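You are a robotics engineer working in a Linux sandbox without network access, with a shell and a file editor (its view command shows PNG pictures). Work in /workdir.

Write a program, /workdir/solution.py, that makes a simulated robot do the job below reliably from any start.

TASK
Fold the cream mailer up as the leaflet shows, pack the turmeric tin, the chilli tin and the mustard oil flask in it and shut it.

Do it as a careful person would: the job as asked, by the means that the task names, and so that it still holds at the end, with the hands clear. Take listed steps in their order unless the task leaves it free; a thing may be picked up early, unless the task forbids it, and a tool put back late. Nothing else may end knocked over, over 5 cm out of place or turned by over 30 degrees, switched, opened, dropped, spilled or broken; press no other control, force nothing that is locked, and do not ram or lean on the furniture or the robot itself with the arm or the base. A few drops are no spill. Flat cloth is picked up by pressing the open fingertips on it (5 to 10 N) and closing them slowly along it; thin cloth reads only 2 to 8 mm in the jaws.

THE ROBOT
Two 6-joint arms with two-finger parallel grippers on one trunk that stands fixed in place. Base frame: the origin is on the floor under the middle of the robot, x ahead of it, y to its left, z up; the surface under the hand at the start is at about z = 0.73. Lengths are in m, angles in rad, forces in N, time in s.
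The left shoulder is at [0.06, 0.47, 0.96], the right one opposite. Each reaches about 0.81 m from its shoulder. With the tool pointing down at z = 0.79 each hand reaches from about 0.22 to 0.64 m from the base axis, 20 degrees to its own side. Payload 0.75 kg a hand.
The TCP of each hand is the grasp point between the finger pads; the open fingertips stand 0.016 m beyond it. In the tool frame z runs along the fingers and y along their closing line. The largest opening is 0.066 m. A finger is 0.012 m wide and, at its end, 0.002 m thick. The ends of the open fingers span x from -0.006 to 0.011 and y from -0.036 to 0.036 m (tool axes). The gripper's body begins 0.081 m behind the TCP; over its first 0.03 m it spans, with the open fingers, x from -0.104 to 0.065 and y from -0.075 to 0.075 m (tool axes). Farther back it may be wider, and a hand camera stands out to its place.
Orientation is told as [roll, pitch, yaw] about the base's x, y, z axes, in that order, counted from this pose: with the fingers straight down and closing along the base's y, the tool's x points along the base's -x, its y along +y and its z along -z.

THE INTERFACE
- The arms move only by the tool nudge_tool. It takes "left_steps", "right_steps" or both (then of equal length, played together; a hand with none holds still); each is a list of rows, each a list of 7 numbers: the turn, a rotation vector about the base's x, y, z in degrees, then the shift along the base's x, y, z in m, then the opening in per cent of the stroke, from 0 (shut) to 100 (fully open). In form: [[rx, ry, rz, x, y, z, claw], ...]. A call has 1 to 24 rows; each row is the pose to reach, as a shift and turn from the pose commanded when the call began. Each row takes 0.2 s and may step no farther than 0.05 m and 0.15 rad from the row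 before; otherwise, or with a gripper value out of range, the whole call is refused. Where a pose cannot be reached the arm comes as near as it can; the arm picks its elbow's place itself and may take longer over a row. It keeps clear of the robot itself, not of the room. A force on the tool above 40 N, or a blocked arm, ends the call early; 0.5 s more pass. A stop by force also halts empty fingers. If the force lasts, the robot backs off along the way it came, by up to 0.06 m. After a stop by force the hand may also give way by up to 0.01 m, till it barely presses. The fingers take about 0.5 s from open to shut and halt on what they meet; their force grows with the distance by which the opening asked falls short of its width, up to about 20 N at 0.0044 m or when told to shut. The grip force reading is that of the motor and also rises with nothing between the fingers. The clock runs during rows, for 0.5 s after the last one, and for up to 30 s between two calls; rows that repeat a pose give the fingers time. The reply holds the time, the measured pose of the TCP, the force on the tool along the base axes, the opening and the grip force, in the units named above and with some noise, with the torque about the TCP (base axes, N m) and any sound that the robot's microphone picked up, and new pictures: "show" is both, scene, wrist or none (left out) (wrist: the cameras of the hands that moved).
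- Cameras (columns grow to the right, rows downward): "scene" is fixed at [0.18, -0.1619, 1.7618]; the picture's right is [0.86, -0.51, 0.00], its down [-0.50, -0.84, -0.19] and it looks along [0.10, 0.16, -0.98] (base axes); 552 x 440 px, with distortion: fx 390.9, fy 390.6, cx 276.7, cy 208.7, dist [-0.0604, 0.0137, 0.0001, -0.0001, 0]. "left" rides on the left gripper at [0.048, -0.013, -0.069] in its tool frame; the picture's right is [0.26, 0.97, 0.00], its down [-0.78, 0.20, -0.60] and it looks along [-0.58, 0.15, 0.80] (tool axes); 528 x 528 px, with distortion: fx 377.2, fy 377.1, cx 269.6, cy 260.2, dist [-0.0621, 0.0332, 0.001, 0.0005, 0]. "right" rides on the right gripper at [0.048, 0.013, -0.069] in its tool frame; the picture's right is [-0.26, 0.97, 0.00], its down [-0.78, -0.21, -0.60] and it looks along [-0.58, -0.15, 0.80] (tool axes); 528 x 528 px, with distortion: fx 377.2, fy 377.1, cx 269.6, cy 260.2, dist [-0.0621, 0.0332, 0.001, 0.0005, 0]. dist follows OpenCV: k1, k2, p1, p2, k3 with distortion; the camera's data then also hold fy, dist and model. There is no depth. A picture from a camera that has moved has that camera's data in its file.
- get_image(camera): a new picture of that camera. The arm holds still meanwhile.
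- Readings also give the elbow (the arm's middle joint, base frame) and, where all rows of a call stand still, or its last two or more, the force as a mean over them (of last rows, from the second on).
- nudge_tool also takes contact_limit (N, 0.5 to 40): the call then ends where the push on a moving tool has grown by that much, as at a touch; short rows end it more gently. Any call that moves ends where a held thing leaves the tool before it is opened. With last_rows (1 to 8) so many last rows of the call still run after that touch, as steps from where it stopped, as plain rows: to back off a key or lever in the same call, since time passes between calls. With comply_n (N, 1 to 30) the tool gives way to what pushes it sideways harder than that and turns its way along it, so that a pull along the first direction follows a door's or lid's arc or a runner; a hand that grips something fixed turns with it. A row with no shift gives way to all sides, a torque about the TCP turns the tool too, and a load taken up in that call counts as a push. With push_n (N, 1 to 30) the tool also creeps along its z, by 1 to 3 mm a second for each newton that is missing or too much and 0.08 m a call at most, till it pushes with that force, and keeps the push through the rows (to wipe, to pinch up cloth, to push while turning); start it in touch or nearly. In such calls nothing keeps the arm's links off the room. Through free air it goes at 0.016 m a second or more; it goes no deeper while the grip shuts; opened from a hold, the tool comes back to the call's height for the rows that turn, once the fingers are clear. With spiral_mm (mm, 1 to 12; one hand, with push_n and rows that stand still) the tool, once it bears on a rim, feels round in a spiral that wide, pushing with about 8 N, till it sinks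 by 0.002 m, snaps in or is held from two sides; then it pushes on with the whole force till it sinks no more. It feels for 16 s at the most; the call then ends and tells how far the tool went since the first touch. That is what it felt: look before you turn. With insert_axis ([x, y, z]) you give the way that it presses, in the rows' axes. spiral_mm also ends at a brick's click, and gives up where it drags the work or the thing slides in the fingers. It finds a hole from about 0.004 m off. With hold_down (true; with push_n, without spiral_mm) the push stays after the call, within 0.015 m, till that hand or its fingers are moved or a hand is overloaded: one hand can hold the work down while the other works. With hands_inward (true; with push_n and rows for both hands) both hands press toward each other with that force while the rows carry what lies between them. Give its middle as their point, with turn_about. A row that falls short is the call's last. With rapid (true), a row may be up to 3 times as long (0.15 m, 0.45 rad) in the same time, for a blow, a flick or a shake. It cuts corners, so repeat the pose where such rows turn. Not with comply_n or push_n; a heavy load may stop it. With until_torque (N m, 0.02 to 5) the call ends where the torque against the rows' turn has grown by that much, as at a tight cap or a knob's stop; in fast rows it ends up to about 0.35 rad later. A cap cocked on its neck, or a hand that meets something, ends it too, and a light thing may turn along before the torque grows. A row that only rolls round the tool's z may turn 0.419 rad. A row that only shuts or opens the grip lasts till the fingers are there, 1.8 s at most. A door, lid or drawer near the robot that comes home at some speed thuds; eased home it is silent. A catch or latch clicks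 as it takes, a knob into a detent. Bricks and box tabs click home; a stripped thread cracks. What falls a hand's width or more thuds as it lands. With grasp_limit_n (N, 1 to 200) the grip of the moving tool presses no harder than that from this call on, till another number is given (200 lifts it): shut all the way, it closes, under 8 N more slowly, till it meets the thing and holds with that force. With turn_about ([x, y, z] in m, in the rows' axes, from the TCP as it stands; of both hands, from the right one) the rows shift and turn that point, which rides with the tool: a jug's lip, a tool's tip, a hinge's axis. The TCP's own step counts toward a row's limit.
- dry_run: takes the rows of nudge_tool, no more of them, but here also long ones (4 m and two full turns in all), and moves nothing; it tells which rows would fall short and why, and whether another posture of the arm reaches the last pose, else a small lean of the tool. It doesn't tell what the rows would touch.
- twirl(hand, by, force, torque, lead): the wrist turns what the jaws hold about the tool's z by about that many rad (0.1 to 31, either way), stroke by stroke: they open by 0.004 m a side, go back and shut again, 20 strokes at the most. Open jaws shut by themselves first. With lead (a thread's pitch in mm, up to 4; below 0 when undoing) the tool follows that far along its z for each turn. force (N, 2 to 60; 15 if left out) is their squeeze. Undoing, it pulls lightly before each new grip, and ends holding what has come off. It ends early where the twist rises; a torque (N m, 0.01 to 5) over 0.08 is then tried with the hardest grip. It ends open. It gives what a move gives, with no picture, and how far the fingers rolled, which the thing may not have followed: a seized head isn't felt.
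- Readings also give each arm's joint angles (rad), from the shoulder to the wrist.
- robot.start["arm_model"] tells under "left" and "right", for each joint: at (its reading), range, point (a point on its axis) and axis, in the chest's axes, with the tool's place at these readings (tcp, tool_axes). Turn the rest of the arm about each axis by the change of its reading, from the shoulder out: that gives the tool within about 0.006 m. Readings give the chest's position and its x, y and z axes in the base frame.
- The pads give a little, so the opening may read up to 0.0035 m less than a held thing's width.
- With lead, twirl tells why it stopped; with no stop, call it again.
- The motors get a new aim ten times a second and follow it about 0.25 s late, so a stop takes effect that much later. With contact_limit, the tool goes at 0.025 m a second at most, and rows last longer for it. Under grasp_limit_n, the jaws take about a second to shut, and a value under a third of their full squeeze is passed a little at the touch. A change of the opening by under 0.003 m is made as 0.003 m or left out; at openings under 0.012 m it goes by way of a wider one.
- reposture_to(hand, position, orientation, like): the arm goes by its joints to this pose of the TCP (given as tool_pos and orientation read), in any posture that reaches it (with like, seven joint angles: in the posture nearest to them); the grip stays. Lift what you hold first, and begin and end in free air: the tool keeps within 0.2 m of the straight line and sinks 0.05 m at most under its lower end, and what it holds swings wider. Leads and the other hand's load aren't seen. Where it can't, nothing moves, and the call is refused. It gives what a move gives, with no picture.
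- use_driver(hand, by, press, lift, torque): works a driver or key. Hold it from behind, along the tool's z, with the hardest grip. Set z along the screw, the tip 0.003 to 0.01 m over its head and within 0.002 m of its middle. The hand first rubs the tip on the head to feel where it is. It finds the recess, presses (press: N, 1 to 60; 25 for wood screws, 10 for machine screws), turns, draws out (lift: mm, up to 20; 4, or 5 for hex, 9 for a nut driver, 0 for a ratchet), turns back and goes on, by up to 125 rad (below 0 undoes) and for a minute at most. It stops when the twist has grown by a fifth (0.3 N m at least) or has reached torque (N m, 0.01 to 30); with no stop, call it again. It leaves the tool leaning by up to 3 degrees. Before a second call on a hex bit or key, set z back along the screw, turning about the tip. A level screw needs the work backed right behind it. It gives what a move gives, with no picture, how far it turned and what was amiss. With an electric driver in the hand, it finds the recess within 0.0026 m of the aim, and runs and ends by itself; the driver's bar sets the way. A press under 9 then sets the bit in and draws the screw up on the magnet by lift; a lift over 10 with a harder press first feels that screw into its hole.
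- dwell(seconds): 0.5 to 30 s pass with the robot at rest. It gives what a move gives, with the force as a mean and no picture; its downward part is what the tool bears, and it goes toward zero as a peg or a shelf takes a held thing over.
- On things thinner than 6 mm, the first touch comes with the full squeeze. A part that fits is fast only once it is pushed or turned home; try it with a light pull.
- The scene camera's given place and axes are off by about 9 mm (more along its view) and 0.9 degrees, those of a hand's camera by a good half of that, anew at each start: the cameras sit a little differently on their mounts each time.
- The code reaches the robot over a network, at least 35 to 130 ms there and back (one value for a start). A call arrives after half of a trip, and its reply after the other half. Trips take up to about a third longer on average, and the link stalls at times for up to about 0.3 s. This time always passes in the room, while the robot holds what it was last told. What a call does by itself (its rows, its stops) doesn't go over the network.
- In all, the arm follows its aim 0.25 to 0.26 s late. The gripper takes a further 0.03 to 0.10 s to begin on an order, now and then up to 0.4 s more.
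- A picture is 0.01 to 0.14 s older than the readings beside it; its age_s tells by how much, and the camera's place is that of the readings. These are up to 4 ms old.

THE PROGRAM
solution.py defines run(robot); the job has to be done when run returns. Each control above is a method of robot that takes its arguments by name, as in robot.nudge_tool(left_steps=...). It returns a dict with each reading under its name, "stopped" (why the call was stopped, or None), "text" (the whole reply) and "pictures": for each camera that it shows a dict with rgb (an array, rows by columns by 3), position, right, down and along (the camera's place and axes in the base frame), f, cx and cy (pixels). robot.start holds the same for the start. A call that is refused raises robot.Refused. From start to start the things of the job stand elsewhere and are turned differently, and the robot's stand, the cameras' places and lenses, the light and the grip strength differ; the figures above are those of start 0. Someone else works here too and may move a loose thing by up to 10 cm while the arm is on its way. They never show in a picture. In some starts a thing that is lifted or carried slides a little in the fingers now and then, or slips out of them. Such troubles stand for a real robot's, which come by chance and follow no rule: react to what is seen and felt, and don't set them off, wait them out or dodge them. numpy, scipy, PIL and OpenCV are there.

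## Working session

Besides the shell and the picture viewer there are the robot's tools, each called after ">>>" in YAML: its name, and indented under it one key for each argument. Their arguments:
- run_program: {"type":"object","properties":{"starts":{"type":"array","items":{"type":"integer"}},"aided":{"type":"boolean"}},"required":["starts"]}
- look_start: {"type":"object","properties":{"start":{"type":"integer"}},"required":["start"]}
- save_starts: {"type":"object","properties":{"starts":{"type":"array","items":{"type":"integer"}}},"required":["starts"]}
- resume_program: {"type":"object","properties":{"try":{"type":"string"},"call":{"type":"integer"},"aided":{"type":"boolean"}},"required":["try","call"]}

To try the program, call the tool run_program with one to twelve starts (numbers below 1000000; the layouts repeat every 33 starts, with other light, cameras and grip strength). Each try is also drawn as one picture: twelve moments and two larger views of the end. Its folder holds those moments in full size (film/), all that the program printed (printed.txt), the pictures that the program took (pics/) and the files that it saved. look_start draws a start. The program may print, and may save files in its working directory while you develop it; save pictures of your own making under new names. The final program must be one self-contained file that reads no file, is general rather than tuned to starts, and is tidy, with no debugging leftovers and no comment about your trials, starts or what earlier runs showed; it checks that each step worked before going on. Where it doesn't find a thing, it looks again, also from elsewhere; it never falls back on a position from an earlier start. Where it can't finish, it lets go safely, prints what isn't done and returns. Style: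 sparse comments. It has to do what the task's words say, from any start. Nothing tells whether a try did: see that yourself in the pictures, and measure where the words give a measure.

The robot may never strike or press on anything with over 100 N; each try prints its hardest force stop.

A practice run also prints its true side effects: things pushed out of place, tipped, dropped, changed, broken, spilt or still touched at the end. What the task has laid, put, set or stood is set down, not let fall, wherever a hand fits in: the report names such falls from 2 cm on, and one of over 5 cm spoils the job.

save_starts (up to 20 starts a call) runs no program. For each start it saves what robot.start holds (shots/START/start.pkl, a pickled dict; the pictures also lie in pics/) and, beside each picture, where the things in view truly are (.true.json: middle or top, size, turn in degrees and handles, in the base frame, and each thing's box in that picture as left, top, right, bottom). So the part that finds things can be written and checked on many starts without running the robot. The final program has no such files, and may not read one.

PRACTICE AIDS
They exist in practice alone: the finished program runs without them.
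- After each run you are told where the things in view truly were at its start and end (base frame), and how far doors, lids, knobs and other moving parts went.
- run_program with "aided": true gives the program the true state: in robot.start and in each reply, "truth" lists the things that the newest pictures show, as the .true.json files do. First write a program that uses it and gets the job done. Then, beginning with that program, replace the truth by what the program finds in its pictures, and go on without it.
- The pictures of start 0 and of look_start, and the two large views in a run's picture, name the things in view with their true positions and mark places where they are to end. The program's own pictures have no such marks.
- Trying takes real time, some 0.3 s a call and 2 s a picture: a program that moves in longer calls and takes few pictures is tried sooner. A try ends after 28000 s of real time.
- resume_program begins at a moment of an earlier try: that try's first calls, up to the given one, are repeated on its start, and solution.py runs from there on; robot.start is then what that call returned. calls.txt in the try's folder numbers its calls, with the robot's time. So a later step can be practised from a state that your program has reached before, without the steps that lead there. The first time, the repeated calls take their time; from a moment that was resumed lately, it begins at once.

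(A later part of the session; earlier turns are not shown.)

>>> resume_program:
  try: "050_start0"
  call: 348
  aided: true

```text
start 0: the program ran to its end; ended at 540 s after 43 calls; force stops 0; side effects: none; picture: runs/051_start0/film.png
truly, at the start (base frame, m): cream mailer middle [0.348, -0.02, 0.743], turned -90.0 degrees; turmeric tin middle [0.337, 0.279, 0.755], turned 24.0 degrees; cream mailer inside top [0.352, -0.02, 0.744], turned -90.0 degrees; chilli tin middle [0.468, 0.283, 0.755], turned 62.0 degrees; mustard oil flask middle [0.382, -0.343, 0.752], turned 34.0 degrees; cream mailer left inner wall middle [0.348, 0.153, 0.743], turned to -0.0 degrees (shut 90.0, open 0.0); cream mailer left wall top middle [0.348, 0.125, 0.743], turned to -0.0 degrees (shut 90.0, open 0.0); cream mailer left outer wall middle [0.348, 0.097, 0.743], turned to 0.0 degrees (shut 90.0, open 0.0); cream mailer right outer wall middle [0.348, -0.137, 0.743], turned to 0.0 degrees (shut 90.0, open 0.0); cream mailer left front ear middle [0.273, 0.09, 0.743], turned to -0.0 degrees (shut 90.0, open 0.0); cream mailer right wall top middle [0.348, -0.165, 0.743], turned to -0.0 degrees (shut 90.0, open 0.0); cream mailer right front ear middle [0.273, -0.13, 0.743], turned to -0.0 degrees (shut 90.0, open 0.0); cream mailer right inner wall middle [0.348, -0.193, 0.743], turned to -0.0 degrees (shut 90.0, open 0.0); cream mailer right back ear middle [0.423, -0.13, 0.743], turned to 0.0 degrees (shut 90.0, open 0.0); cream mailer left back ear middle [0.423, 0.09, 0.743], turned to 0.0 degrees (shut 90.0, open 0.0); cream mailer front wall middle [0.271, -0.02, 0.743], turned to 0.0 degrees (shut 90.0, open 0.0)
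truly, at the end (base frame, m): cream mailer middle [0.336, -0.021, 0.743], turned -89.0 degrees; turmeric tin middle [0.314, 0.334, 0.755], turned 24.0 degrees; cream mailer left wall top middle [0.334, 0.068, 0.795], turned to 90.2 degrees (shut 90.0, open 0.0); cream mailer right wall top middle [0.338, -0.11, 0.795], turned to 90.2 degrees (shut 90.0, open 0.0); cream mailer left lid wing middle [0.333, 0.059, 0.774], turned to 97.1 degrees (shut 90.0, open 0.0); cream mailer left outer wall middle [0.334, 0.07, 0.769], turned to 89.5 degrees (shut 90.0, open 0.0); cream mailer left inner wall middle [0.334, 0.065, 0.77], turned to 89.0 degrees (shut 90.0, open 0.0); cream mailer right lid wing middle [0.337, -0.102, 0.774], turned to 93.6 degrees (shut 90.0, open 0.0); cream mailer right outer wall middle [0.339, -0.112, 0.769], turned to 89.5 degrees (shut 90.0, open 0.0); cream mailer lid middle [0.336, -0.021, 0.793], turned to 90.9 degrees (shut 90.0, open 0.0); cream mailer front wall middle [0.285, -0.022, 0.769], turned to 89.0 degrees (shut 90.0, open 0.0); cream mailer tuck flap middle [0.287, -0.022, 0.768], turned to 88.6 degrees (shut 90.0, open 0.0); cream mailer back wall middle [0.387, -0.02, 0.769], turned to 91.5 degrees (shut 90.0, open 0.0); blue styling board middle [0.413, -0.02, 0.736], turned -90.0 degrees; mailer leaflet middle [0.738, 0.008, 0.863], turned -92.0 degrees
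truly, parts that move: cream mailer left inner wall turns from 90 (shut) to 0 (open) degrees: -0 at the start, -0 to 89 on the way, 89 at the end; cream mailer left wall top turns from 90 (shut) to 0 (open) degrees: -0 at the start, -0 to 90.2 on the way, 90.2 at the end; cream mailer left outer wall turns from 90 (shut) to 0 (open) degrees: 0 at the start, 0 to 90.5 on the way, 89.5 at the end; cream mailer right outer wall turns from 90 (shut) to 0 (open) degrees: 0 at the start, 0 to 90.5 on the way, 89.5 at the end; cream mailer left front ear turns from 90 (shut) to 0 (open) degrees: -0 at the start, -0 to -0 on the way, -0 at the end; cream mailer right wall top turns from 90 (shut) to 0 (open) degrees: -0 at the start, -0 to 90.5 on the way, 90.2 at the end; cream mailer right front ear turns from 90 (shut) to 0 (open) degrees: -0 at the start, -0 to -0 on the way, -0 at the end; cream mailer right inner wall turns from 90 (shut) to 0 (open) degrees: -0 at the start, -0 to -0 on the way, -0 at the end
'LWT': 90.2, 'L': 38.8, 'RLW': 96.2, 'ROW': 90.5, 'RWT': 90.2, 'TF': 75.4}
shut t508 L [3,21,107] g65 F[4,-6,1] R [-22,120,124] g38 F[3,2,-2]  [362] box [0.341, -0.023, 0.743] -91.0 0 {'BW': 91.5, 'FW': 89.6, 'LLW': 97.2, 'LOW': 89.5, 'LWT': 90.2, 'L': 38.9, 'RLW': 96.2, 'ROW': 90.4, 'RWT': 90.2, 'TF': 75.4}
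shut t508 L [1,20,101] g66 F[2,0,6] R [-22,121,123] g38 F[3,4,-2]  [365] box [0.341, -0.023, 0.743] -91.0 0 {'BW': 91.5, 'FW': 89.6, 'LLW': 97.2, 'LOW': 89.5, 'LWT': 90.2, 'L': 44.2, 'RLW': 96.2, 'ROW': 89.5, 'RWT': 90.2, 'TF': 75.0}
shut t512 L [-6,19,95] g34 F[1,-4,0] R [-23,121,124] g38 F[3,2,-2]  [368] box [0.337, -0.024, 0.743] -90.0 0 {'BW': 91.5, 'FW': 89.7, 'LLW': 97.2, 'LOW': 89.5, 'LWT': 90.2, 'L': 49.9, 'RLW': 96.2, 'ROW': 89.5, 'RWT': 90.2, 'TF': 125.4}
shut t514 L [-11,18,82] g36 F[1,-2,3] R [-23,121,124] g38 F[3,3,-2]  [371] box [0.34, -0.024, 0.743] -90.0 0 {'BW': 91.5, 'FW': 89.7, 'LLW': 97.2, 'LOW': 89.5, 'LWT': 90.2, 'L': 63.0, 'RLW': 96.2, 'ROW': 89.5, 'RWT': 90.2, 'TF': 121.9}
shut t517 L [-12,20,77] g64 F[-1,5,2] R [-23,121,124] g38 F[2,1,-2]  [374] box [0.337, -0.023, 0.743] -89.0 0 {'BW': 91.5, 'FW': 89.3, 'LLW': 97.1, 'LOW': 89.5, 'LWT': 90.2, 'L': 66.9, 'RLW': 96.1, 'ROW': 89.5, 'RWT': 90.2, 'TF': 103.5}
shut t519 L [-17,21,53] g66 F[1,0,10] R [-23,122,124] g38 F[2,2,-2]  [377] box [0.337, -0.022, 0.743] -89.0 0 {'BW': 91.5, 'FW': 89.0, 'LLW': 97.1, 'LOW': 89.5, 'LWT': 90.2, 'L': 90.9, 'RLW': 93.6, 'ROW': 89.5, 'RWT': 90.2, 'TF': 88.6}
shut t520 L [-17,22,53] g66 F[4,-4,18] R [-23,122,124] g38 F[2,1,-1]  [380] box [0.337, -0.022, 0.743] -89.0 0 {'BW': 91.5, 'FW': 89.0, 'LLW': 97.1, 'LOW': 89.5, 'LWT': 90.2, 'L': 90.9, 'RLW': 93.6, 'ROW': 89.5, 'RWT': 90.2, 'TF': 88.6}
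shut t522 L [-17,20,141] g66 F[0,0,-3] R [-23,122,124] g38 F[2,2,-2]  [383] box [0.336, -0.021, 0.743] -89.0 0 {'BW': 91.5, 'FW': 89.0, 'LLW': 97.1, 'LOW': 89.5, 'LWT': 90.2, 'L': 90.9, 'RLW': 93.6, 'ROW': 89.5, 'RWT': 90.2, 'TF': 88.6}
rest t529 L [-19,136,169] g66 F[4,-3,0] R [-18,135,169] g66 F[0,0,-2] [385]
REST [388] box [0.336, -0.021, 0.743] -89.0 0 {'BW': 91.5, 'FW': 89.0, 'LIW': 89.0, 'LLW': 97.1, 'LOW': 89.5, 'LWT': 90.2, 'L': 90.9, 'RLW': 93.6, 'ROW': 89.5, 'RWT': 90.2, 'TF': 88.6}
checkpoint k at call 388
run t540 L [-19,137,170] g66 F[2,-2,-1] R [-18,134,171] g66 F[1,1,-1]  [391] box [0.336, -0.021, 0.743] -89.0 0 {'BW': 91.5, 'FW': 89.0, 'LIW': 89.0, 'LLW': 97.1, 'LOW': 89.5, 'LWT': 90.2, 'L': 90.9, 'RLW': 93.6, 'ROW': 89.5, 'RWT': 90.2, 'TF': 88.6}
```

```bash
cd /workdir; ls dev; wc -l dev/*.py; cat dev/a_core.py
```

```text
a_core.py
b_cal.py
base0.py
c_box.py
e2.py
e3.py
e4.py
e5.py
e6.py
e7.py
e8.py
e9.py
f_steps.py
fit1.py
fit2.py
fit3.py
fit4.py
g_lid.py
geo.py
kin0.py
layouts.pkl
lib.py
mk.sh
mock.py
mont.py
stiff.py
tr.sh
vis0.py
z_dev.py
  480 dev/a_core.py
   69 dev/b_cal.py
   73 dev/base0.py
   66 dev/c_box.py
   24 dev/e2.py
   32 dev/e3.py
    6 dev/e4.py
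   18 dev/e5.py
    8 dev/e6.py
   18 dev/e7.py
    8 dev/e8.py
    5 dev/e9.py
  205 dev/f_steps.py
   68 dev/fit1.py
   32 dev/fit2.py
   26 dev/fit3.py
   39 dev/fit4.py
  108 dev/g_lid.py
   92 dev/geo.py
   25 dev/kin0.py
    9 dev/lib.py
   48 dev/mock.py
   14 dev/mont.py
   18 dev/stiff.py
   18 dev/vis0.py
   74 dev/z_dev.py
 1583 total
"""Fold a roll-end mailer, pack two tins and a flask in it and shut it.

Lengths are in mm and angles in degrees, except for joint angles and at the robot's interface.
"""
import re
from collections import namedtuple

import cv2
import numpy as np
from scipy.optimize import least_squares
from scipy.spatial.transform import Rotation

D = np.pi / 180
HANDS = ('left', 'right')
SIDE = {'left': 1, 'right': -1}
OTHER = {'left': 'right', 'right': 'left'}
DOWN = np.diag([-1., 1., -1.])
STROKE = 66.
BOARD_Z = 742.
CARD = 1.5


class Trouble(Exception):
    pass


# ---------------------------------------------------------------- geometry

def vec(*v):
    return np.array(v, float)


def unit(v):
    return v / (np.linalg.norm(v, axis=-1, keepdims=True) + 1e-12)


def sin(a):
    return np.sin(a * D)


def cos(a):
    return np.cos(a * D)


def rx(a):
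    c, s = cos(a), sin(a)
    return np.array([[1, 0, 0], [0, c, -s], [0, s, c]])


def ry(a):
    c, s = cos(a), sin(a)
    return np.array([[c, 0, s], [0, 1, 0], [-s, 0, c]])


def rz(a):
    c, s = cos(a), sin(a)
    return np.array([[c, -s, 0], [s, c, 0], [0, 0, 1]])


def turn(v):
    return cv2.Rodrigues(np.asarray(v, float) * D)[0]


def turn_of(R):
    return Rotation.from_matrix(R).as_rotvec() / D


def shifted(pose, x):
    return pose[0] + x[:3], turn(x[3:6]) @ pose[1]


def lean(azimuth, tilt, spin=0):
    """Fingers down, spun about the vertical, then leaning so that they point toward the azimuth."""
    return rz(azimuth) @ ry(-tilt) @ rz(spin - azimuth) @ DOWN


# ---------------------------------------------------------------- arms

UPPER, FORE, WRIST = vec(59.5, 0, 300), 300., 199.8
Q_LOW = vec(-3.05, -1.81, 0.04, -3.05, -1.83, -3.05)
Q_HIGH = vec(3.05, 1.22, 3.10, 3.05, 2.19, 3.05)
STIFFNESS = vec(150, 250, 230, 40, 130, 10)
ARM_SPREAD = np.r_[[1.5] * 6, [6.] * 3, [.5] * 3, 4, 4, 1.5, .4, .4]


def shoulder(hand):
    return vec(60, 470 * SIDE[hand], 960)


def forward(hand, q):
    s, a = -SIDE[hand], q / D
    A = rz(s * a[0]) @ ry(a[1])
    B = A @ ry(a[2])
    R = B @ rz(s * a[3]) @ ry(a[4]) @ rz(s * a[5])
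    return shoulder(hand) + A @ UPPER + B[:, 2] * FORE + R[:, 2] * WRIST, R


def inverse(hand, p, R):
    s = -SIDE[hand]
    w = p - R[:, 2] * WRIST - shoulder(hand)
    upper, crank = np.linalg.norm(UPPER), np.arctan2(UPPER[0], UPPER[2])
    c = (w @ w - upper ** 2 - FORE ** 2) / (2 * upper * FORE)
    if abs(c) > 1:
        return None
    bend, waist = np.arccos(c), np.arctan2(w[1], w[0])
    lift = np.arctan2(np.hypot(w[0], w[1]), w[2]) - np.arctan2(FORE * np.sin(bend), upper + FORE * c) - crank
    M = (rz(waist / D) @ ry((lift + bend + crank) / D)).T @ R
    return vec(s * waist, lift, bend + crank, s * np.arctan2(M[1, 2], M[0, 2]),
               np.arccos(np.clip(M[2, 2], -1, 1)), s * np.arctan2(M[2, 1], -M[2, 0]))


def sag_and_play(q):
    """How far each joint rests off its command under gravity, and the half width of its friction band."""
    lift, fore = q[1], q[1] + q[2]
    hand = np.sin(fore) * np.cos(q[4]) + np.cos(fore) * np.sin(q[4]) * np.cos(q[3])
    elbow = 3.43 * np.sin(fore) + .79 * hand
    torque = elbow + 5.97 * np.sin(lift) + .99 * np.cos(lift)
    sag = vec(0, .21 * torque - .05, .25 + .025 * elbow, 0, .12 * hand, 0)
    return sag * D, vec(.17, .41 + .1 * torque, .4, .18, .27, .19) * D


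class Arm:
    """One arm with its calibration: joint offsets, camera mount and foot."""

    def __init__(self, hand, start):
        self.hand = hand
        p, R = self.read_pose(start)
        c, Rc = given_pose(start['pictures'][hand])
        self.mount = R.T @ (c - p), R.T @ Rc
        self.cal = np.zeros(17)
        self.command, self.anchored = None, False
        self.heading = np.zeros(6)
        self.update(start)
        self.goal, self.load = self.q, np.zeros(6)
        self.claw, self.push, self.finger = self.gap, np.zeros(3), 0

    def read_pose(self, reply):
        R = Rotation.from_euler('xyz', reply[self.hand + '_orientation']).as_matrix() @ DOWN
        return 1000 * vec(*reply[self.hand + '_tool_pos']), R

    def update(self, reply):
        q = vec(*reply[self.hand + '_joint angles'])[[0, 1, 3, 4, 5, 6]]
        fine = inverse(self.hand, *self.read_pose(reply))
        self.q = (q + fine) / 2 if fine is not None and np.abs(fine - q).max() < .006 else q
        self.gap = 1000 * reply[self.hand + '_finger_gap']
        self.force = vec(*reply[self.hand + '_force'])

    def halt(self):
        """After a stop the robot commands the pose that keeps the arm where it is; that is known only roughly."""
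        self.command = Pose(*forward(self.hand, self.q - .85 * sag_and_play(self.q)[0]), self.gap)
        self.anchored = False

    def stand(self):
        self.halt()
        self.goal, self.push, self.heading, self.load = self.q, np.zeros(3), np.zeros(6), np.zeros(6)

    def pose(self, q=None, cal=None):
        cal = self.cal if cal is None else cal
        p, R = forward(self.hand, (self.q if q is None else q) + cal[:6] * D)
        foot, o = turn([cal[15], cal[16], 0]), shoulder(self.hand)
        return o + foot @ (p - o) + cal[12:15], foot @ R

    def camera(self, q=None, cal=None):
        p, R = self.pose(q, cal)
        c, Rc = shifted(self.mount, (self.cal if cal is None else cal)[6:12])
        return p + R @ c, R @ Rc

    def solve(self, p, R):
        foot, o = turn([self.cal[15], self.cal[16], 0]), shoulder(self.hand)
        q = inverse(self.hand, o + foot.T @ (p - self.cal[12:15] - o), foot.T @ R)
        if q is None:
            return None
        q = q - self.cal[:6] * D
        return q if (q > Q_LOW + .03).all() and (q < Q_HIGH - .03).all() and q[2] > .36 else None

    def reach(self, pose):
        """The joints for a pose; at the limit of its reach the hand leans a little about the fingertip."""
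        tip = tip_point(pose.gap, pose.finger)
        axis = unit(np.cross(pose.R[:, 2], pose.p - shoulder(self.hand)))
        for angle in np.arange(0, 10.1, .5):
            R = turn(axis * angle) @ pose.R
            q = self.solve(pose.p + (pose.R - R) @ tip, R)
            if q is not None:
                return q
        raise Trouble(f'the {self.hand} hand cannot reach its place')

    def give(self, q, point, force):
        """The joints' deflection under a force that the hand exerts at a point."""
        p, R = self.pose(q)
        local = R.T @ (point - p)
        moved = [self.pose(q + dq) for dq in np.eye(6) * 1e-4]
        return np.array([(m[0] + m[1] @ local - point) @ force for m in moved]) * 10 / STIFFNESS

    def drive(self, q, load=np.zeros(6)):
        """The joint command that brings the soft joints to q: their friction opposes motion and a growing load."""
        sag, play = sag_and_play(q)
        sign = np.sign(load)
        growth = np.maximum(np.abs(load) - np.maximum(sign * self.load, 0), 0)
        self.heading = np.clip(self.heading + (q - self.goal + sign * growth) / (.12 * D), -1, 1)
        self.goal, self.load = q, load
        return q + load - sag + .9 * play * self.heading

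    def order(self, q, pose):
        """The pose to command so that the hand comes to the given one, with the push that it asks for."""
        load = self.give(q, pose.p + pose.R @ tip_point(pose.gap, pose.finger), pose.push) if pose.push.any() else np.zeros(6)
        self.claw, self.push, self.finger = pose.gap, pose.push, pose.finger
        return Pose(*forward(self.hand, self.drive(q, load)), pose.gap)


# ---------------------------------------------------------------- cameras

def given_pose(pic):
    u, _, vt = np.linalg.svd(np.array([pic['right'], pic['down'], pic['along']], float).T)
    return 1000 * vec(*pic['position']), u @ vt


class View:
    def __init__(self, pic, pose, q=None):
        self.rgb = np.ascontiguousarray(pic['rgb'])
        self.soft = cv2.GaussianBlur(self.rgb.astype(np.float32), (0, 0), .7)
        self.K = np.array([[pic['f'], 0, pic['cx']], [0, pic.get('fy', pic['f']), pic['cy']], [0, 0, 1.]])
        self.dist = vec(*pic.get('dist', [0] * 5))
        self.size = vec(*self.rgb.shape[1::-1])
        self.pose, self.q = pose, q

    def project(self, P, pose=None):
        c, R = self.pose if pose is None else pose
        X = (P - c) @ R
        z = np.maximum(X[..., 2], .1)
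        x, y = X[..., 0] / z, X[..., 1] / z
        k1, k2, p1, p2, k3 = self.dist
        r2 = np.minimum(x * x + y * y, 2.)
        g = 1 + r2 * (k1 + r2 * (k2 + r2 * k3))
        u = x * g + 2 * p1 * np.clip(x * y, -2, 2) + p2 * (r2 + 2 * np.minimum(x * x, 2))
        v = y * g + 2 * p2 * np.clip(x * y, -2, 2) + p1 * (r2 + 2 * np.minimum(y * y, 2))
        return np.stack([u, v], -1) * self.K[[0, 1], [0, 1]] + self.K[:2, 2]

    def on_plane(self, uv, z):
        n = cv2.undistortPoints(np.array(uv, float).reshape(-1, 1, 2), self.K, self.dist).reshape(-1, 2)
        rays = np.c_[n, np.ones(len(n))] @ self.pose[1].T
        return self.pose[0] + rays * ((z - self.pose[0][2]) / rays[:, 2])[:, None]

    def sample(self, uv, image=None):
        uv = np.clip(uv, -1e4, 1e4).astype(np.float32)
        return cv2.remap(self.soft if image is None else image, uv[..., 0], uv[..., 1], cv2.INTER_LINEAR)

    def inside(self, uv, margin=6):
        return ((uv > margin) & (uv < self.size - 1 - margin)).all(-1)

    def from_above(self, xs, ys, z):
        X, Y = np.meshgrid(xs, ys, indexing='ij')
        return self.sample(self.project(np.stack([X, Y, np.full(X.shape, z)], -1)))


def is_blue(c):
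    return (c[..., 2] > 1.15 * c[..., 0]) & (c[..., 2] > 32)


def is_cream(c):
    return (c[..., 0] > .97 * c[..., 2]) & (c[..., 0] > 90) & (c[..., 2] > .6 * c[..., 0])


# ---------------------------------------------------------------- the flat blank

HALF_BLANK = np.array([
    (-103.1, 10.5), (-103.1, 89), (-101.6, 89.2), (-100.2, 110.4), (-85.7, 135.5), (-57.1, 135.5), (-53.6, 132),
    (-53.1, 91), (-52, 91), (-52, 145), (-49, 145.2), (-46, 198.4), (46, 198.4), (49, 145.2), (52, 145), (52, 91),
    (53.1, 91), (53.6, 132), (57.1, 135.5), (85.7, 135.5), (100.2, 110.4), (101.6, 89.2), (103, 89), (105.2, 82.1),
    (107.6, 93.9), (116.3, 105.2), (129, 115.9), (147.4, 126.8), (183.3, 126.8), (198.5, 83.8), (202.9, 84),
    (202.9, 78.7), (231.9, 78.8), (239.5, 75.6), (246.5, 69.8), (249.4, 60.3), (249.4, 0)])
BLANK = np.r_[HALF_BLANK, HALF_BLANK[::-1] * [1, -1]]


def blank_edges():
    points, normals = [], []
    for i in (0, 2, 3, 4, 9, 10, 11, 12, 13, 18, 19, 20, 24, 25, 26, 27, 28, 31, 32, 33, 34, 35):
        if i in (9, 13):
            continue
        a, b = HALF_BLANK[i], HALF_BLANK[i + 1]
        length, t = np.linalg.norm(b - a), unit(b - a)
        for d in np.arange(3, length - 2, 4.):
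            for s in (1, -1):
                points.append([*((a + t * d) * [1, s]), 0])
                normals.append([-t[1], t[0] * s, 0])
    return np.array(points), np.array(normals)


def match_blank(view, centre, reach, yaws):
    """Coarse place (x, y, yaw) of the flat blank in the view, with the share of it that was seen."""
    step = 3.
    xs = centre[0] + np.arange(-140 - reach, 290 + reach, step)
    ys = centre[1] + np.arange(-240 - reach, 240 + reach, step)
    top = view.from_above(xs, ys, BOARD_Z + CARD)
    seen = is_cream(top).astype(np.float32) - is_blue(top)
    best = (-1, None)
    for yaw in yaws:
        shape = np.zeros((int(430 / step), int(480 / step)), np.uint8)
        corners = (BLANK @ rz(yaw)[:2, :2].T + [140, 240]) / step
        cv2.fillPoly(shape, [np.round(corners[:, ::-1] * 16).astype(np.int32)], 1, shift=4)
        ring = cv2.dilate(shape, np.ones((9, 9), np.uint8)) - shape
        rim = shape - cv2.erode(shape, np.ones((9, 9), np.uint8))
        pattern = rim.astype(np.float32) - ring
        _, score, _, (j, i) = cv2.minMaxLoc(cv2.matchTemplate(seen, pattern, cv2.TM_CCORR) / np.abs(pattern).sum())
        if score > best[0]:
            best = score, vec(xs[i] + 140, ys[j] + 240, yaw)
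    return best


def edge_profiles(view, pose, P, along, out, reach):
    uv = view.project(P, pose)
    t = unit(view.project(P + along, pose) - uv)
    n = np.c_[t[:, 1], -t[:, 0]]
    n *= np.where(((view.project(P + out, pose) - uv) * n).sum(1) < 0, -1, 1)[:, None]
    d = np.arange(-reach - 5, reach + 5.01, .5)
    return uv, n, d, view.sample(uv[:, None] + n[:, None] * d[None, :, None])


def peak(d, slope, score):
    i, k = np.arange(len(score)), np.clip(score.argmax(1), 1, len(d) - 2)
    a, b, c = slope[i, k - 1], slope[i, k], slope[i, k + 1]
    return d[k] + .5 * np.clip((a - c) / (2 * (a - 2 * b + c) - 1e-9), -1, 1), score[i, k]


def fit_camera(view, place):
    """The camera's pose from the outline of the blank that lies at place, and the pose's information matrix."""
    P, N = blank_edges()
    P, N = P @ rz(place[2]).T + [place[0], place[1], BOARD_Z + CARD], N @ rz(place[2]).T
    pose = view.pose
    for reach in (20, 14, 8, 4, 3, 2):
        uv, n, d, colour = edge_profiles(view, pose, P, np.cross([0, 0, 1], N), N, reach)
        slope = -np.gradient(colour[..., 0], axis=1) * 2
        wanted = np.zeros(slope.shape, bool)
        wanted[:, 10:-10] = is_blue(colour)[:, 20:] & is_cream(colour)[:, 4:-16]
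        offset, strength = peak(d, slope, slope * wanted)
        ok = (strength > 8) & view.inside(uv)
        if ok.sum() < 40:
            return None
        found = (uv + n * offset[:, None])[ok]
        for _ in range(3):
            e, *others = [((view.project(P[ok], shifted(pose, x)) - found) * n[ok]).sum(1)
                          for x in np.r_[np.zeros((1, 6)), np.eye(6) * .01]]
            J = (np.array(others) - e).T / .01
            w = 1 / (1 + (e / max(.4, reach / 5)) ** 2)
            H = J.T @ (J * w[:, None]) + np.diag([.1] * 3 + [.3] * 3) * (reach ** 2 / 4 if reach > 4 else .01)
            pose = shifted(pose, -np.linalg.solve(H, J.T @ (w * e)))
    return (pose, H / .4 ** 2) if np.median(np.abs(e)) < .5 else None


def locate_camera(view, place, reach):
    score, seen = match_blank(view, place, reach, place[2] + np.arange(-8, 9, 2))
    if score < .08:
        return None
    R = rz(place[2] - seen[2])
    view.pose = R @ (view.pose[0] - [*seen[:2], 0]) + [*place[:2], 0], R @ view.pose[1]
    return fit_camera(view, place)


# ---------------------------------------------------------------- motion

def tip_point(gap, finger):
    """Middle of a fingertip's inner edge in the tool frame; finger is +1 or -1, or 0 for between the two."""
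    return vec(3.5, finger * gap / 2, 15.5)


Pose = namedtuple('Pose', 'p R gap push finger', defaults=(STROKE, np.zeros(3), 0))


def at(tip, R, gap=0., finger=0, push=(0, 0, 0)):
    return Pose(tip - R @ tip_point(gap, finger), R, gap, vec(*push), finger)


def between(a, b, u):
    p, gap, push, finger = (a[i] + (b[i] - a[i]) * u for i in (0, 2, 3, 4))
    return Pose(p, turn(turn_of(b.R @ a.R.T) * u) @ a.R, gap, push, finger)


class Robot:
    def __init__(self, robot):
        self.robot = robot
        self.arms = {h: Arm(h, robot.start) for h in HANDS}
        self.scene_pose = given_pose(robot.start['pictures']['scene'])
        self.reply = robot.start
        self.heard = ''

    def take(self, reply):
        self.reply = reply
        for arm in self.arms.values():
            arm.update(reply)
        self.heard += ' '.join(line for line in reply['text'].split('\n') if line.startswith('heard'))

    def aimed(self, hand):
        arm = self.arms[hand]
        return Pose(*arm.pose(arm.goal), arm.claw, arm.push, arm.finger)

    def anchor(self, hand, pose):
        """Move by the joints to an absolute pose, which makes the commanded pose known."""
        arm = self.arms[hand]
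        q = arm.reach(pose)
        arm.goal, arm.push = arm.q, np.zeros(3)
        drive = arm.drive(q)
        p, R = forward(hand, drive)
        self.take(self.robot.reposture_to(
            hand=hand, position=(p / 1000).tolist(), orientation=Rotation.from_matrix(R @ DOWN).as_euler('xyz').tolist(),
            like=np.insert(drive, 2, 0).tolist()))
        arm.command, arm.anchored = Pose(p, R, arm.claw), True

    def swing(self, hand, pose):
        """The way to a pose by the joints, which takes the wrist round on the side that is free."""
        arm = self.arms[hand]
        q = arm.reach(pose)
        n = int(np.ceil(np.abs(q - arm.goal).max() / .5 + .01))
        start = self.aimed(hand)
        return [between(start, pose, u)._replace(R=arm.pose(arm.goal + (q - arm.goal) * u)[1])
                for u in np.arange(1, n + 1) / n]

    def move(self, speed=100., settle=0, holding=False, **paths):
        """Take the hands through their lists of (position, axes, gap), which are played together."""
        paths = {h: [self.aimed(h)] + (p if isinstance(p, list) else [p]) for h, p in paths.items()}
        count = max(len(p) for p in paths.values())
        rows = {h: [] for h in paths}
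        for i in range(1, count):
            legs = {h: (p[min(i - 1, len(p) - 1)], p[min(i, len(p) - 1)]) for h, p in paths.items()}
            size = max(max(np.linalg.norm(b[0] - a[0]), 4 * np.linalg.norm(turn_of(b[1] @ a[1].T)), abs(b[2] - a[2]) / 2)
                       for a, b in legs.values())
            load = max(np.linalg.norm(b.push) - np.linalg.norm(a.push) for a, b in legs.values())
            n = max(1, int(np.ceil(max(size / (.2 * speed), load / 5) - .05)))
            for h, (a, b) in legs.items():
                rows[h] += [between(a, b, (k + 1) / n) for k in range(n)]
        joints = {h: [self.arms[h].reach(r) for r in rows[h]] for h in rows}
        orders = [{h: self.arms[h].order(joints[h][i], rows[h][i]) for h in rows} for i in range(len(next(iter(rows.values()))))]
        self.play(orders + orders[-1:] * settle, holding)

    def short_steps(self, orders):
        steps = [{h: self.arms[h].command for h in orders[0]}]
        for now in orders:
            last = steps[-1]
            n = 1 + int(max(max(np.linalg.norm(now[h].p - last[h].p) / 49, np.linalg.norm(turn_of(now[h].R @ last[h].R.T)) / 8.5)
                            for h in now))
            steps += [{h: between(last[h], now[h], (k + 1) / n) for h in now} for k in range(n)]
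        return steps[1:]

    def play(self, orders, holding):
        """Run the orders. Card that folds away between the jaws counts as a slip, which matters only while holding."""
        slips = 0
        while orders:
            orders = self.short_steps(orders)
            batch, steps = orders[:24], {}
            for h in batch[0]:
                first, self.arms[h].command = self.arms[h].command, batch[-1][h]
                steps[h + '_steps'] = [[*turn_of(o[h].R @ first.R.T).tolist(), *((o[h].p - first.p) / 1000).tolist(),
                                        float(np.clip(100 * o[h].gap / STROKE, 0, 100))] for o in batch]
            self.take(self.robot.nudge_tool(**steps))
            why = self.reply['stopped'] or next((line for line in self.reply['text'].split('\n') if re.search(r'\brow \d', line)), '')
            if not why:
                orders = orders[24:]
            elif 'left the tool' in why and not holding and slips < 6:
                slips += 1
                row = re.search(r'row (\d+)', why)
                still = {h: arm.command for h, arm in self.arms.items()}
                orders = [{**still, **o} for o in orders[min(int(row[1]), len(batch)) - 1 if row else 0:]]
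                for arm in self.arms.values():
                    arm.halt()
            else:
                for arm in self.arms.values():
                    arm.stand()
                raise Trouble(f'a move ended early: {why}')

    def wait(self, seconds):
        self.take(self.robot.dwell(seconds=seconds))

    def look(self, camera):
        pic = self.robot.get_image(camera=camera)['pictures'][camera]
        if camera == 'scene':
            return View(pic, self.scene_pose)
        arm = self.arms[camera]
        c, Rc = given_pose(pic)
        R = Rc @ arm.mount[1].T
        q = inverse(camera, c - R @ arm.mount[0], R)
        q = q if q is not None and np.abs(q - arm.q).max() < .03 else arm.q
        return View(pic, arm.camera(q), q)
```

```bash
cd /workdir; cat dev/b_cal.py dev/c_box.py
```

```text
# ---------------------------------------------------------------- calibration

def parked(hand):
    return Pose(vec(300, 360 * SIDE[hand], 970), DOWN)


def looking_at(arm, target, R, distance):
    c, Rc = arm.mount
    return Pose(target - R @ (c + unit(Rc[:, 2] + [.08, -.06 * SIDE[arm.hand], .06]) * distance), R)


def fit_arms(bot, shots, place):
    """Fit both arms' calibrations, and the frame that they share, to camera poses seen from the blank."""
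    floor = np.diag([.2 ** 2] * 3 + [.04 ** 2] * 3)
    weights = [np.linalg.cholesky(np.linalg.inv(np.linalg.inv(H) + floor)).T for _, _, _, H in shots]
    origin = vec(place[0], place[1], 0)

    def moved(pose, x):
        return rz(x[2]) @ (pose[0] - origin) + origin + [x[0], x[1], 0], rz(x[2]) @ pose[1]

    def errors(x):
        cal = {'left': x[:17], 'right': x[17:34]}
        e = [x / np.r_[ARM_SPREAD, ARM_SPREAD, 20, 20, 1.5]]
        for (hand, q, pose, _), w in zip(shots, weights):
            (c, R), (c0, R0) = bot.arms[hand].camera(q, cal[hand]), moved(pose, x[34:])
            e.append(w @ np.r_[c - c0, cv2.Rodrigues(R @ R0.T)[0][:, 0] / D])
        return np.concatenate(e)

    fit = least_squares(errors, np.r_[bot.arms['left'].cal, bot.arms['right'].cal, 0, 0, 0], method='lm',
                        diff_step=None, x_scale=1., max_nfev=400)
    x = fit.x
    bot.arms['left'].cal, bot.arms['right'].cal = x[:17], x[17:34]
    shots[:] = [(hand, q, moved(pose, x[34:]), H) for hand, q, pose, H in shots]
    bot.scene_pose = moved(bot.scene_pose, x[34:])
    return place + x[34:], np.linalg.norm(fit.fun[37:].reshape(-1, 6), axis=1)


def calibrate(bot):
    for h in HANDS:
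        bot.anchor(h, parked(h))
    view = bot.look('scene')
    score, place = match_blank(view, vec(350, -50), 210, np.arange(-30, 31, 2))
    seen = fit_camera(view, place) if score > .3 else None
    if seen is None:
        raise Trouble('the flat mailer was not found')
    bot.scene_pose = seen[0]
    shots = []
    for h in HANDS:
        arm, s = bot.arms[h], SIDE[h]
        for x, y, azimuth, tilt, spin, distance in (
                (20, 90, -90, 30, 0, 260), (20, 70, -90, 5, -90, 250), (20, 110, -50, 5, -45, 210),
                (10, 110, 0, -20, 0, 240), (90, 100, 0, 5, 0, 220), (30, 70, -50, 25, 85, 270), (0, 100, -60, 15, 45, 210)):
            target = vec(place[0] + x, place[1] + y * s, BOARD_Z)
            options = [looking_at(arm, target + [-.5 * k, s * k, 0], lean(azimuth * s, tilt + k / 5, spin * s), distance)
                       for k in (0, 15, 30, 45, 60, 75)]
            options = [o for o in options if arm.solve(o[0] + [8, -8 * s, 0], o[1]) is not None]
            if not options:
                continue
            bot.move(speed=140, settle=2, **{h: options[0]})
            view = bot.look(h)
            seen = locate_camera(view, place, 45)
            if seen is not None:
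                shots.append((h, view.q, *seen))
        bot.move(speed=140, **{h: parked(h)})
    place, misfit = fit_arms(bot, shots, place)
    print('calibration', place, misfit.round(1), bot.arms['left'].cal.round(1), bot.arms['right'].cal.round(1))
    return place


# ---------------------------------------------------------------- the mailer

Panel = namedtuple('Panel', 'parent pivot axis outline')


def panels():
    """The blank's panels as they lie flat, with x toward the lid."""
    def both(half):
        return half + [(x, -y) for x, y in half[::-1]]

    found = {
        'base': Panel(None, None, None, both([(-51, 91), (51, 91)])),
        'front': Panel('base', (-51, 0), (0, 1, 0), both([(-103.1, 88), (-51, 88)])),
        'back': Panel('base', (51, 0), (0, -1, 0), both([(51, 88), (103, 88)])),
        'lid': Panel('back', (103, 0), (0, -1, 0), both([(103, 82.5), (203, 82.5)])),
        'tuck': Panel('lid', (203, 0), (0, -1, 0),
                      both([(203, 78.7), (231.9, 78.8), (239.5, 75.6), (246.5, 69.8), (249.4, 60.3)]))}
    ear = [(53.1, 88), (53.6, 132), (57.1, 135.5), (85.7, 135.5), (100.2, 110.4), (101.6, 88)]
    wing = [(105.2, 82.5), (107.6, 93.9), (116.3, 105.2), (129, 115.9), (147.4, 126.8), (183.3, 126.8), (198.9, 82.5)]
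    for hand, s in SIDE.items():
        for name, parent, pivot, outline in (
                ('front ear', 'front', 88, [(-x, y) for x, y in ear]),
                ('back ear', 'back', 88, ear),
                ('wing', 'lid', 82.5, wing),
                ('outer', 'base', 91, [(-52, 91), (-52, 143), (52, 143), (52, 91)]),
                ('top', f'{hand} outer', 143, [(-50, 143), (-50, 148), (50, 148), (50, 143)]),
                ('inner', f'{hand} top', 148, [(-49, 148), (-46, 198.4), (46, 198.4), (49, 148)])):
            found[f'{hand} {name}'] = Panel(parent, (0, pivot * s), (s, 0, 0), [(x, y * s) for x, y in outline])
    return found


PANELS = panels()


class Box:
    """Where the mailer lies (x, y, yaw) and how far each of its creases is folded."""

    def __init__(self, place):
        self.place = vec(*place)
        self.folds = dict.fromkeys(list(PANELS)[1:], 0.)

    def frames(self):
        found = {'base': (vec(*self.place[:2], BOARD_Z), rz(self.place[2]))}
        for name, fold in self.folds.items():
            parent, pivot, axis, _ = PANELS[name]
            (p, R), o, T = found[parent], vec(*pivot, 1), rx(fold * axis[0]) if axis[0] else ry(fold * axis[1])
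            found[name] = p + R @ (o - T @ o), R @ T
        return found

    def point(self, x, y, z):
        return rz(self.place[2]) @ vec(x, y, z) + [*self.place[:2], BOARD_Z]

    def local(self, hand, p):
        return (p - self.point(0, 0, 0)) @ rz(self.place[2]) * [1, SIDE[hand], 1]

    def pose(self, hand, tip, slant, gap=0., finger=0, push=(0, 0, 0)):
        """A hand's pose in the mailer's frame, told as for the left hand; the right hand's is its mirror image.

        slant is how far the fingers point off the vertical toward x and toward y, and their spin.
        """
        s, R = SIDE[hand], rz(self.place[2])
        mirror = vec(1, s, 1)
        axes = lean(np.arctan2(slant[1] * s, slant[0]) / D, np.hypot(slant[0], slant[1]), slant[2] * s)
        return at(self.point(*(mirror * tip)), R @ axes, gap, finger * s, R @ (mirror * push))
```

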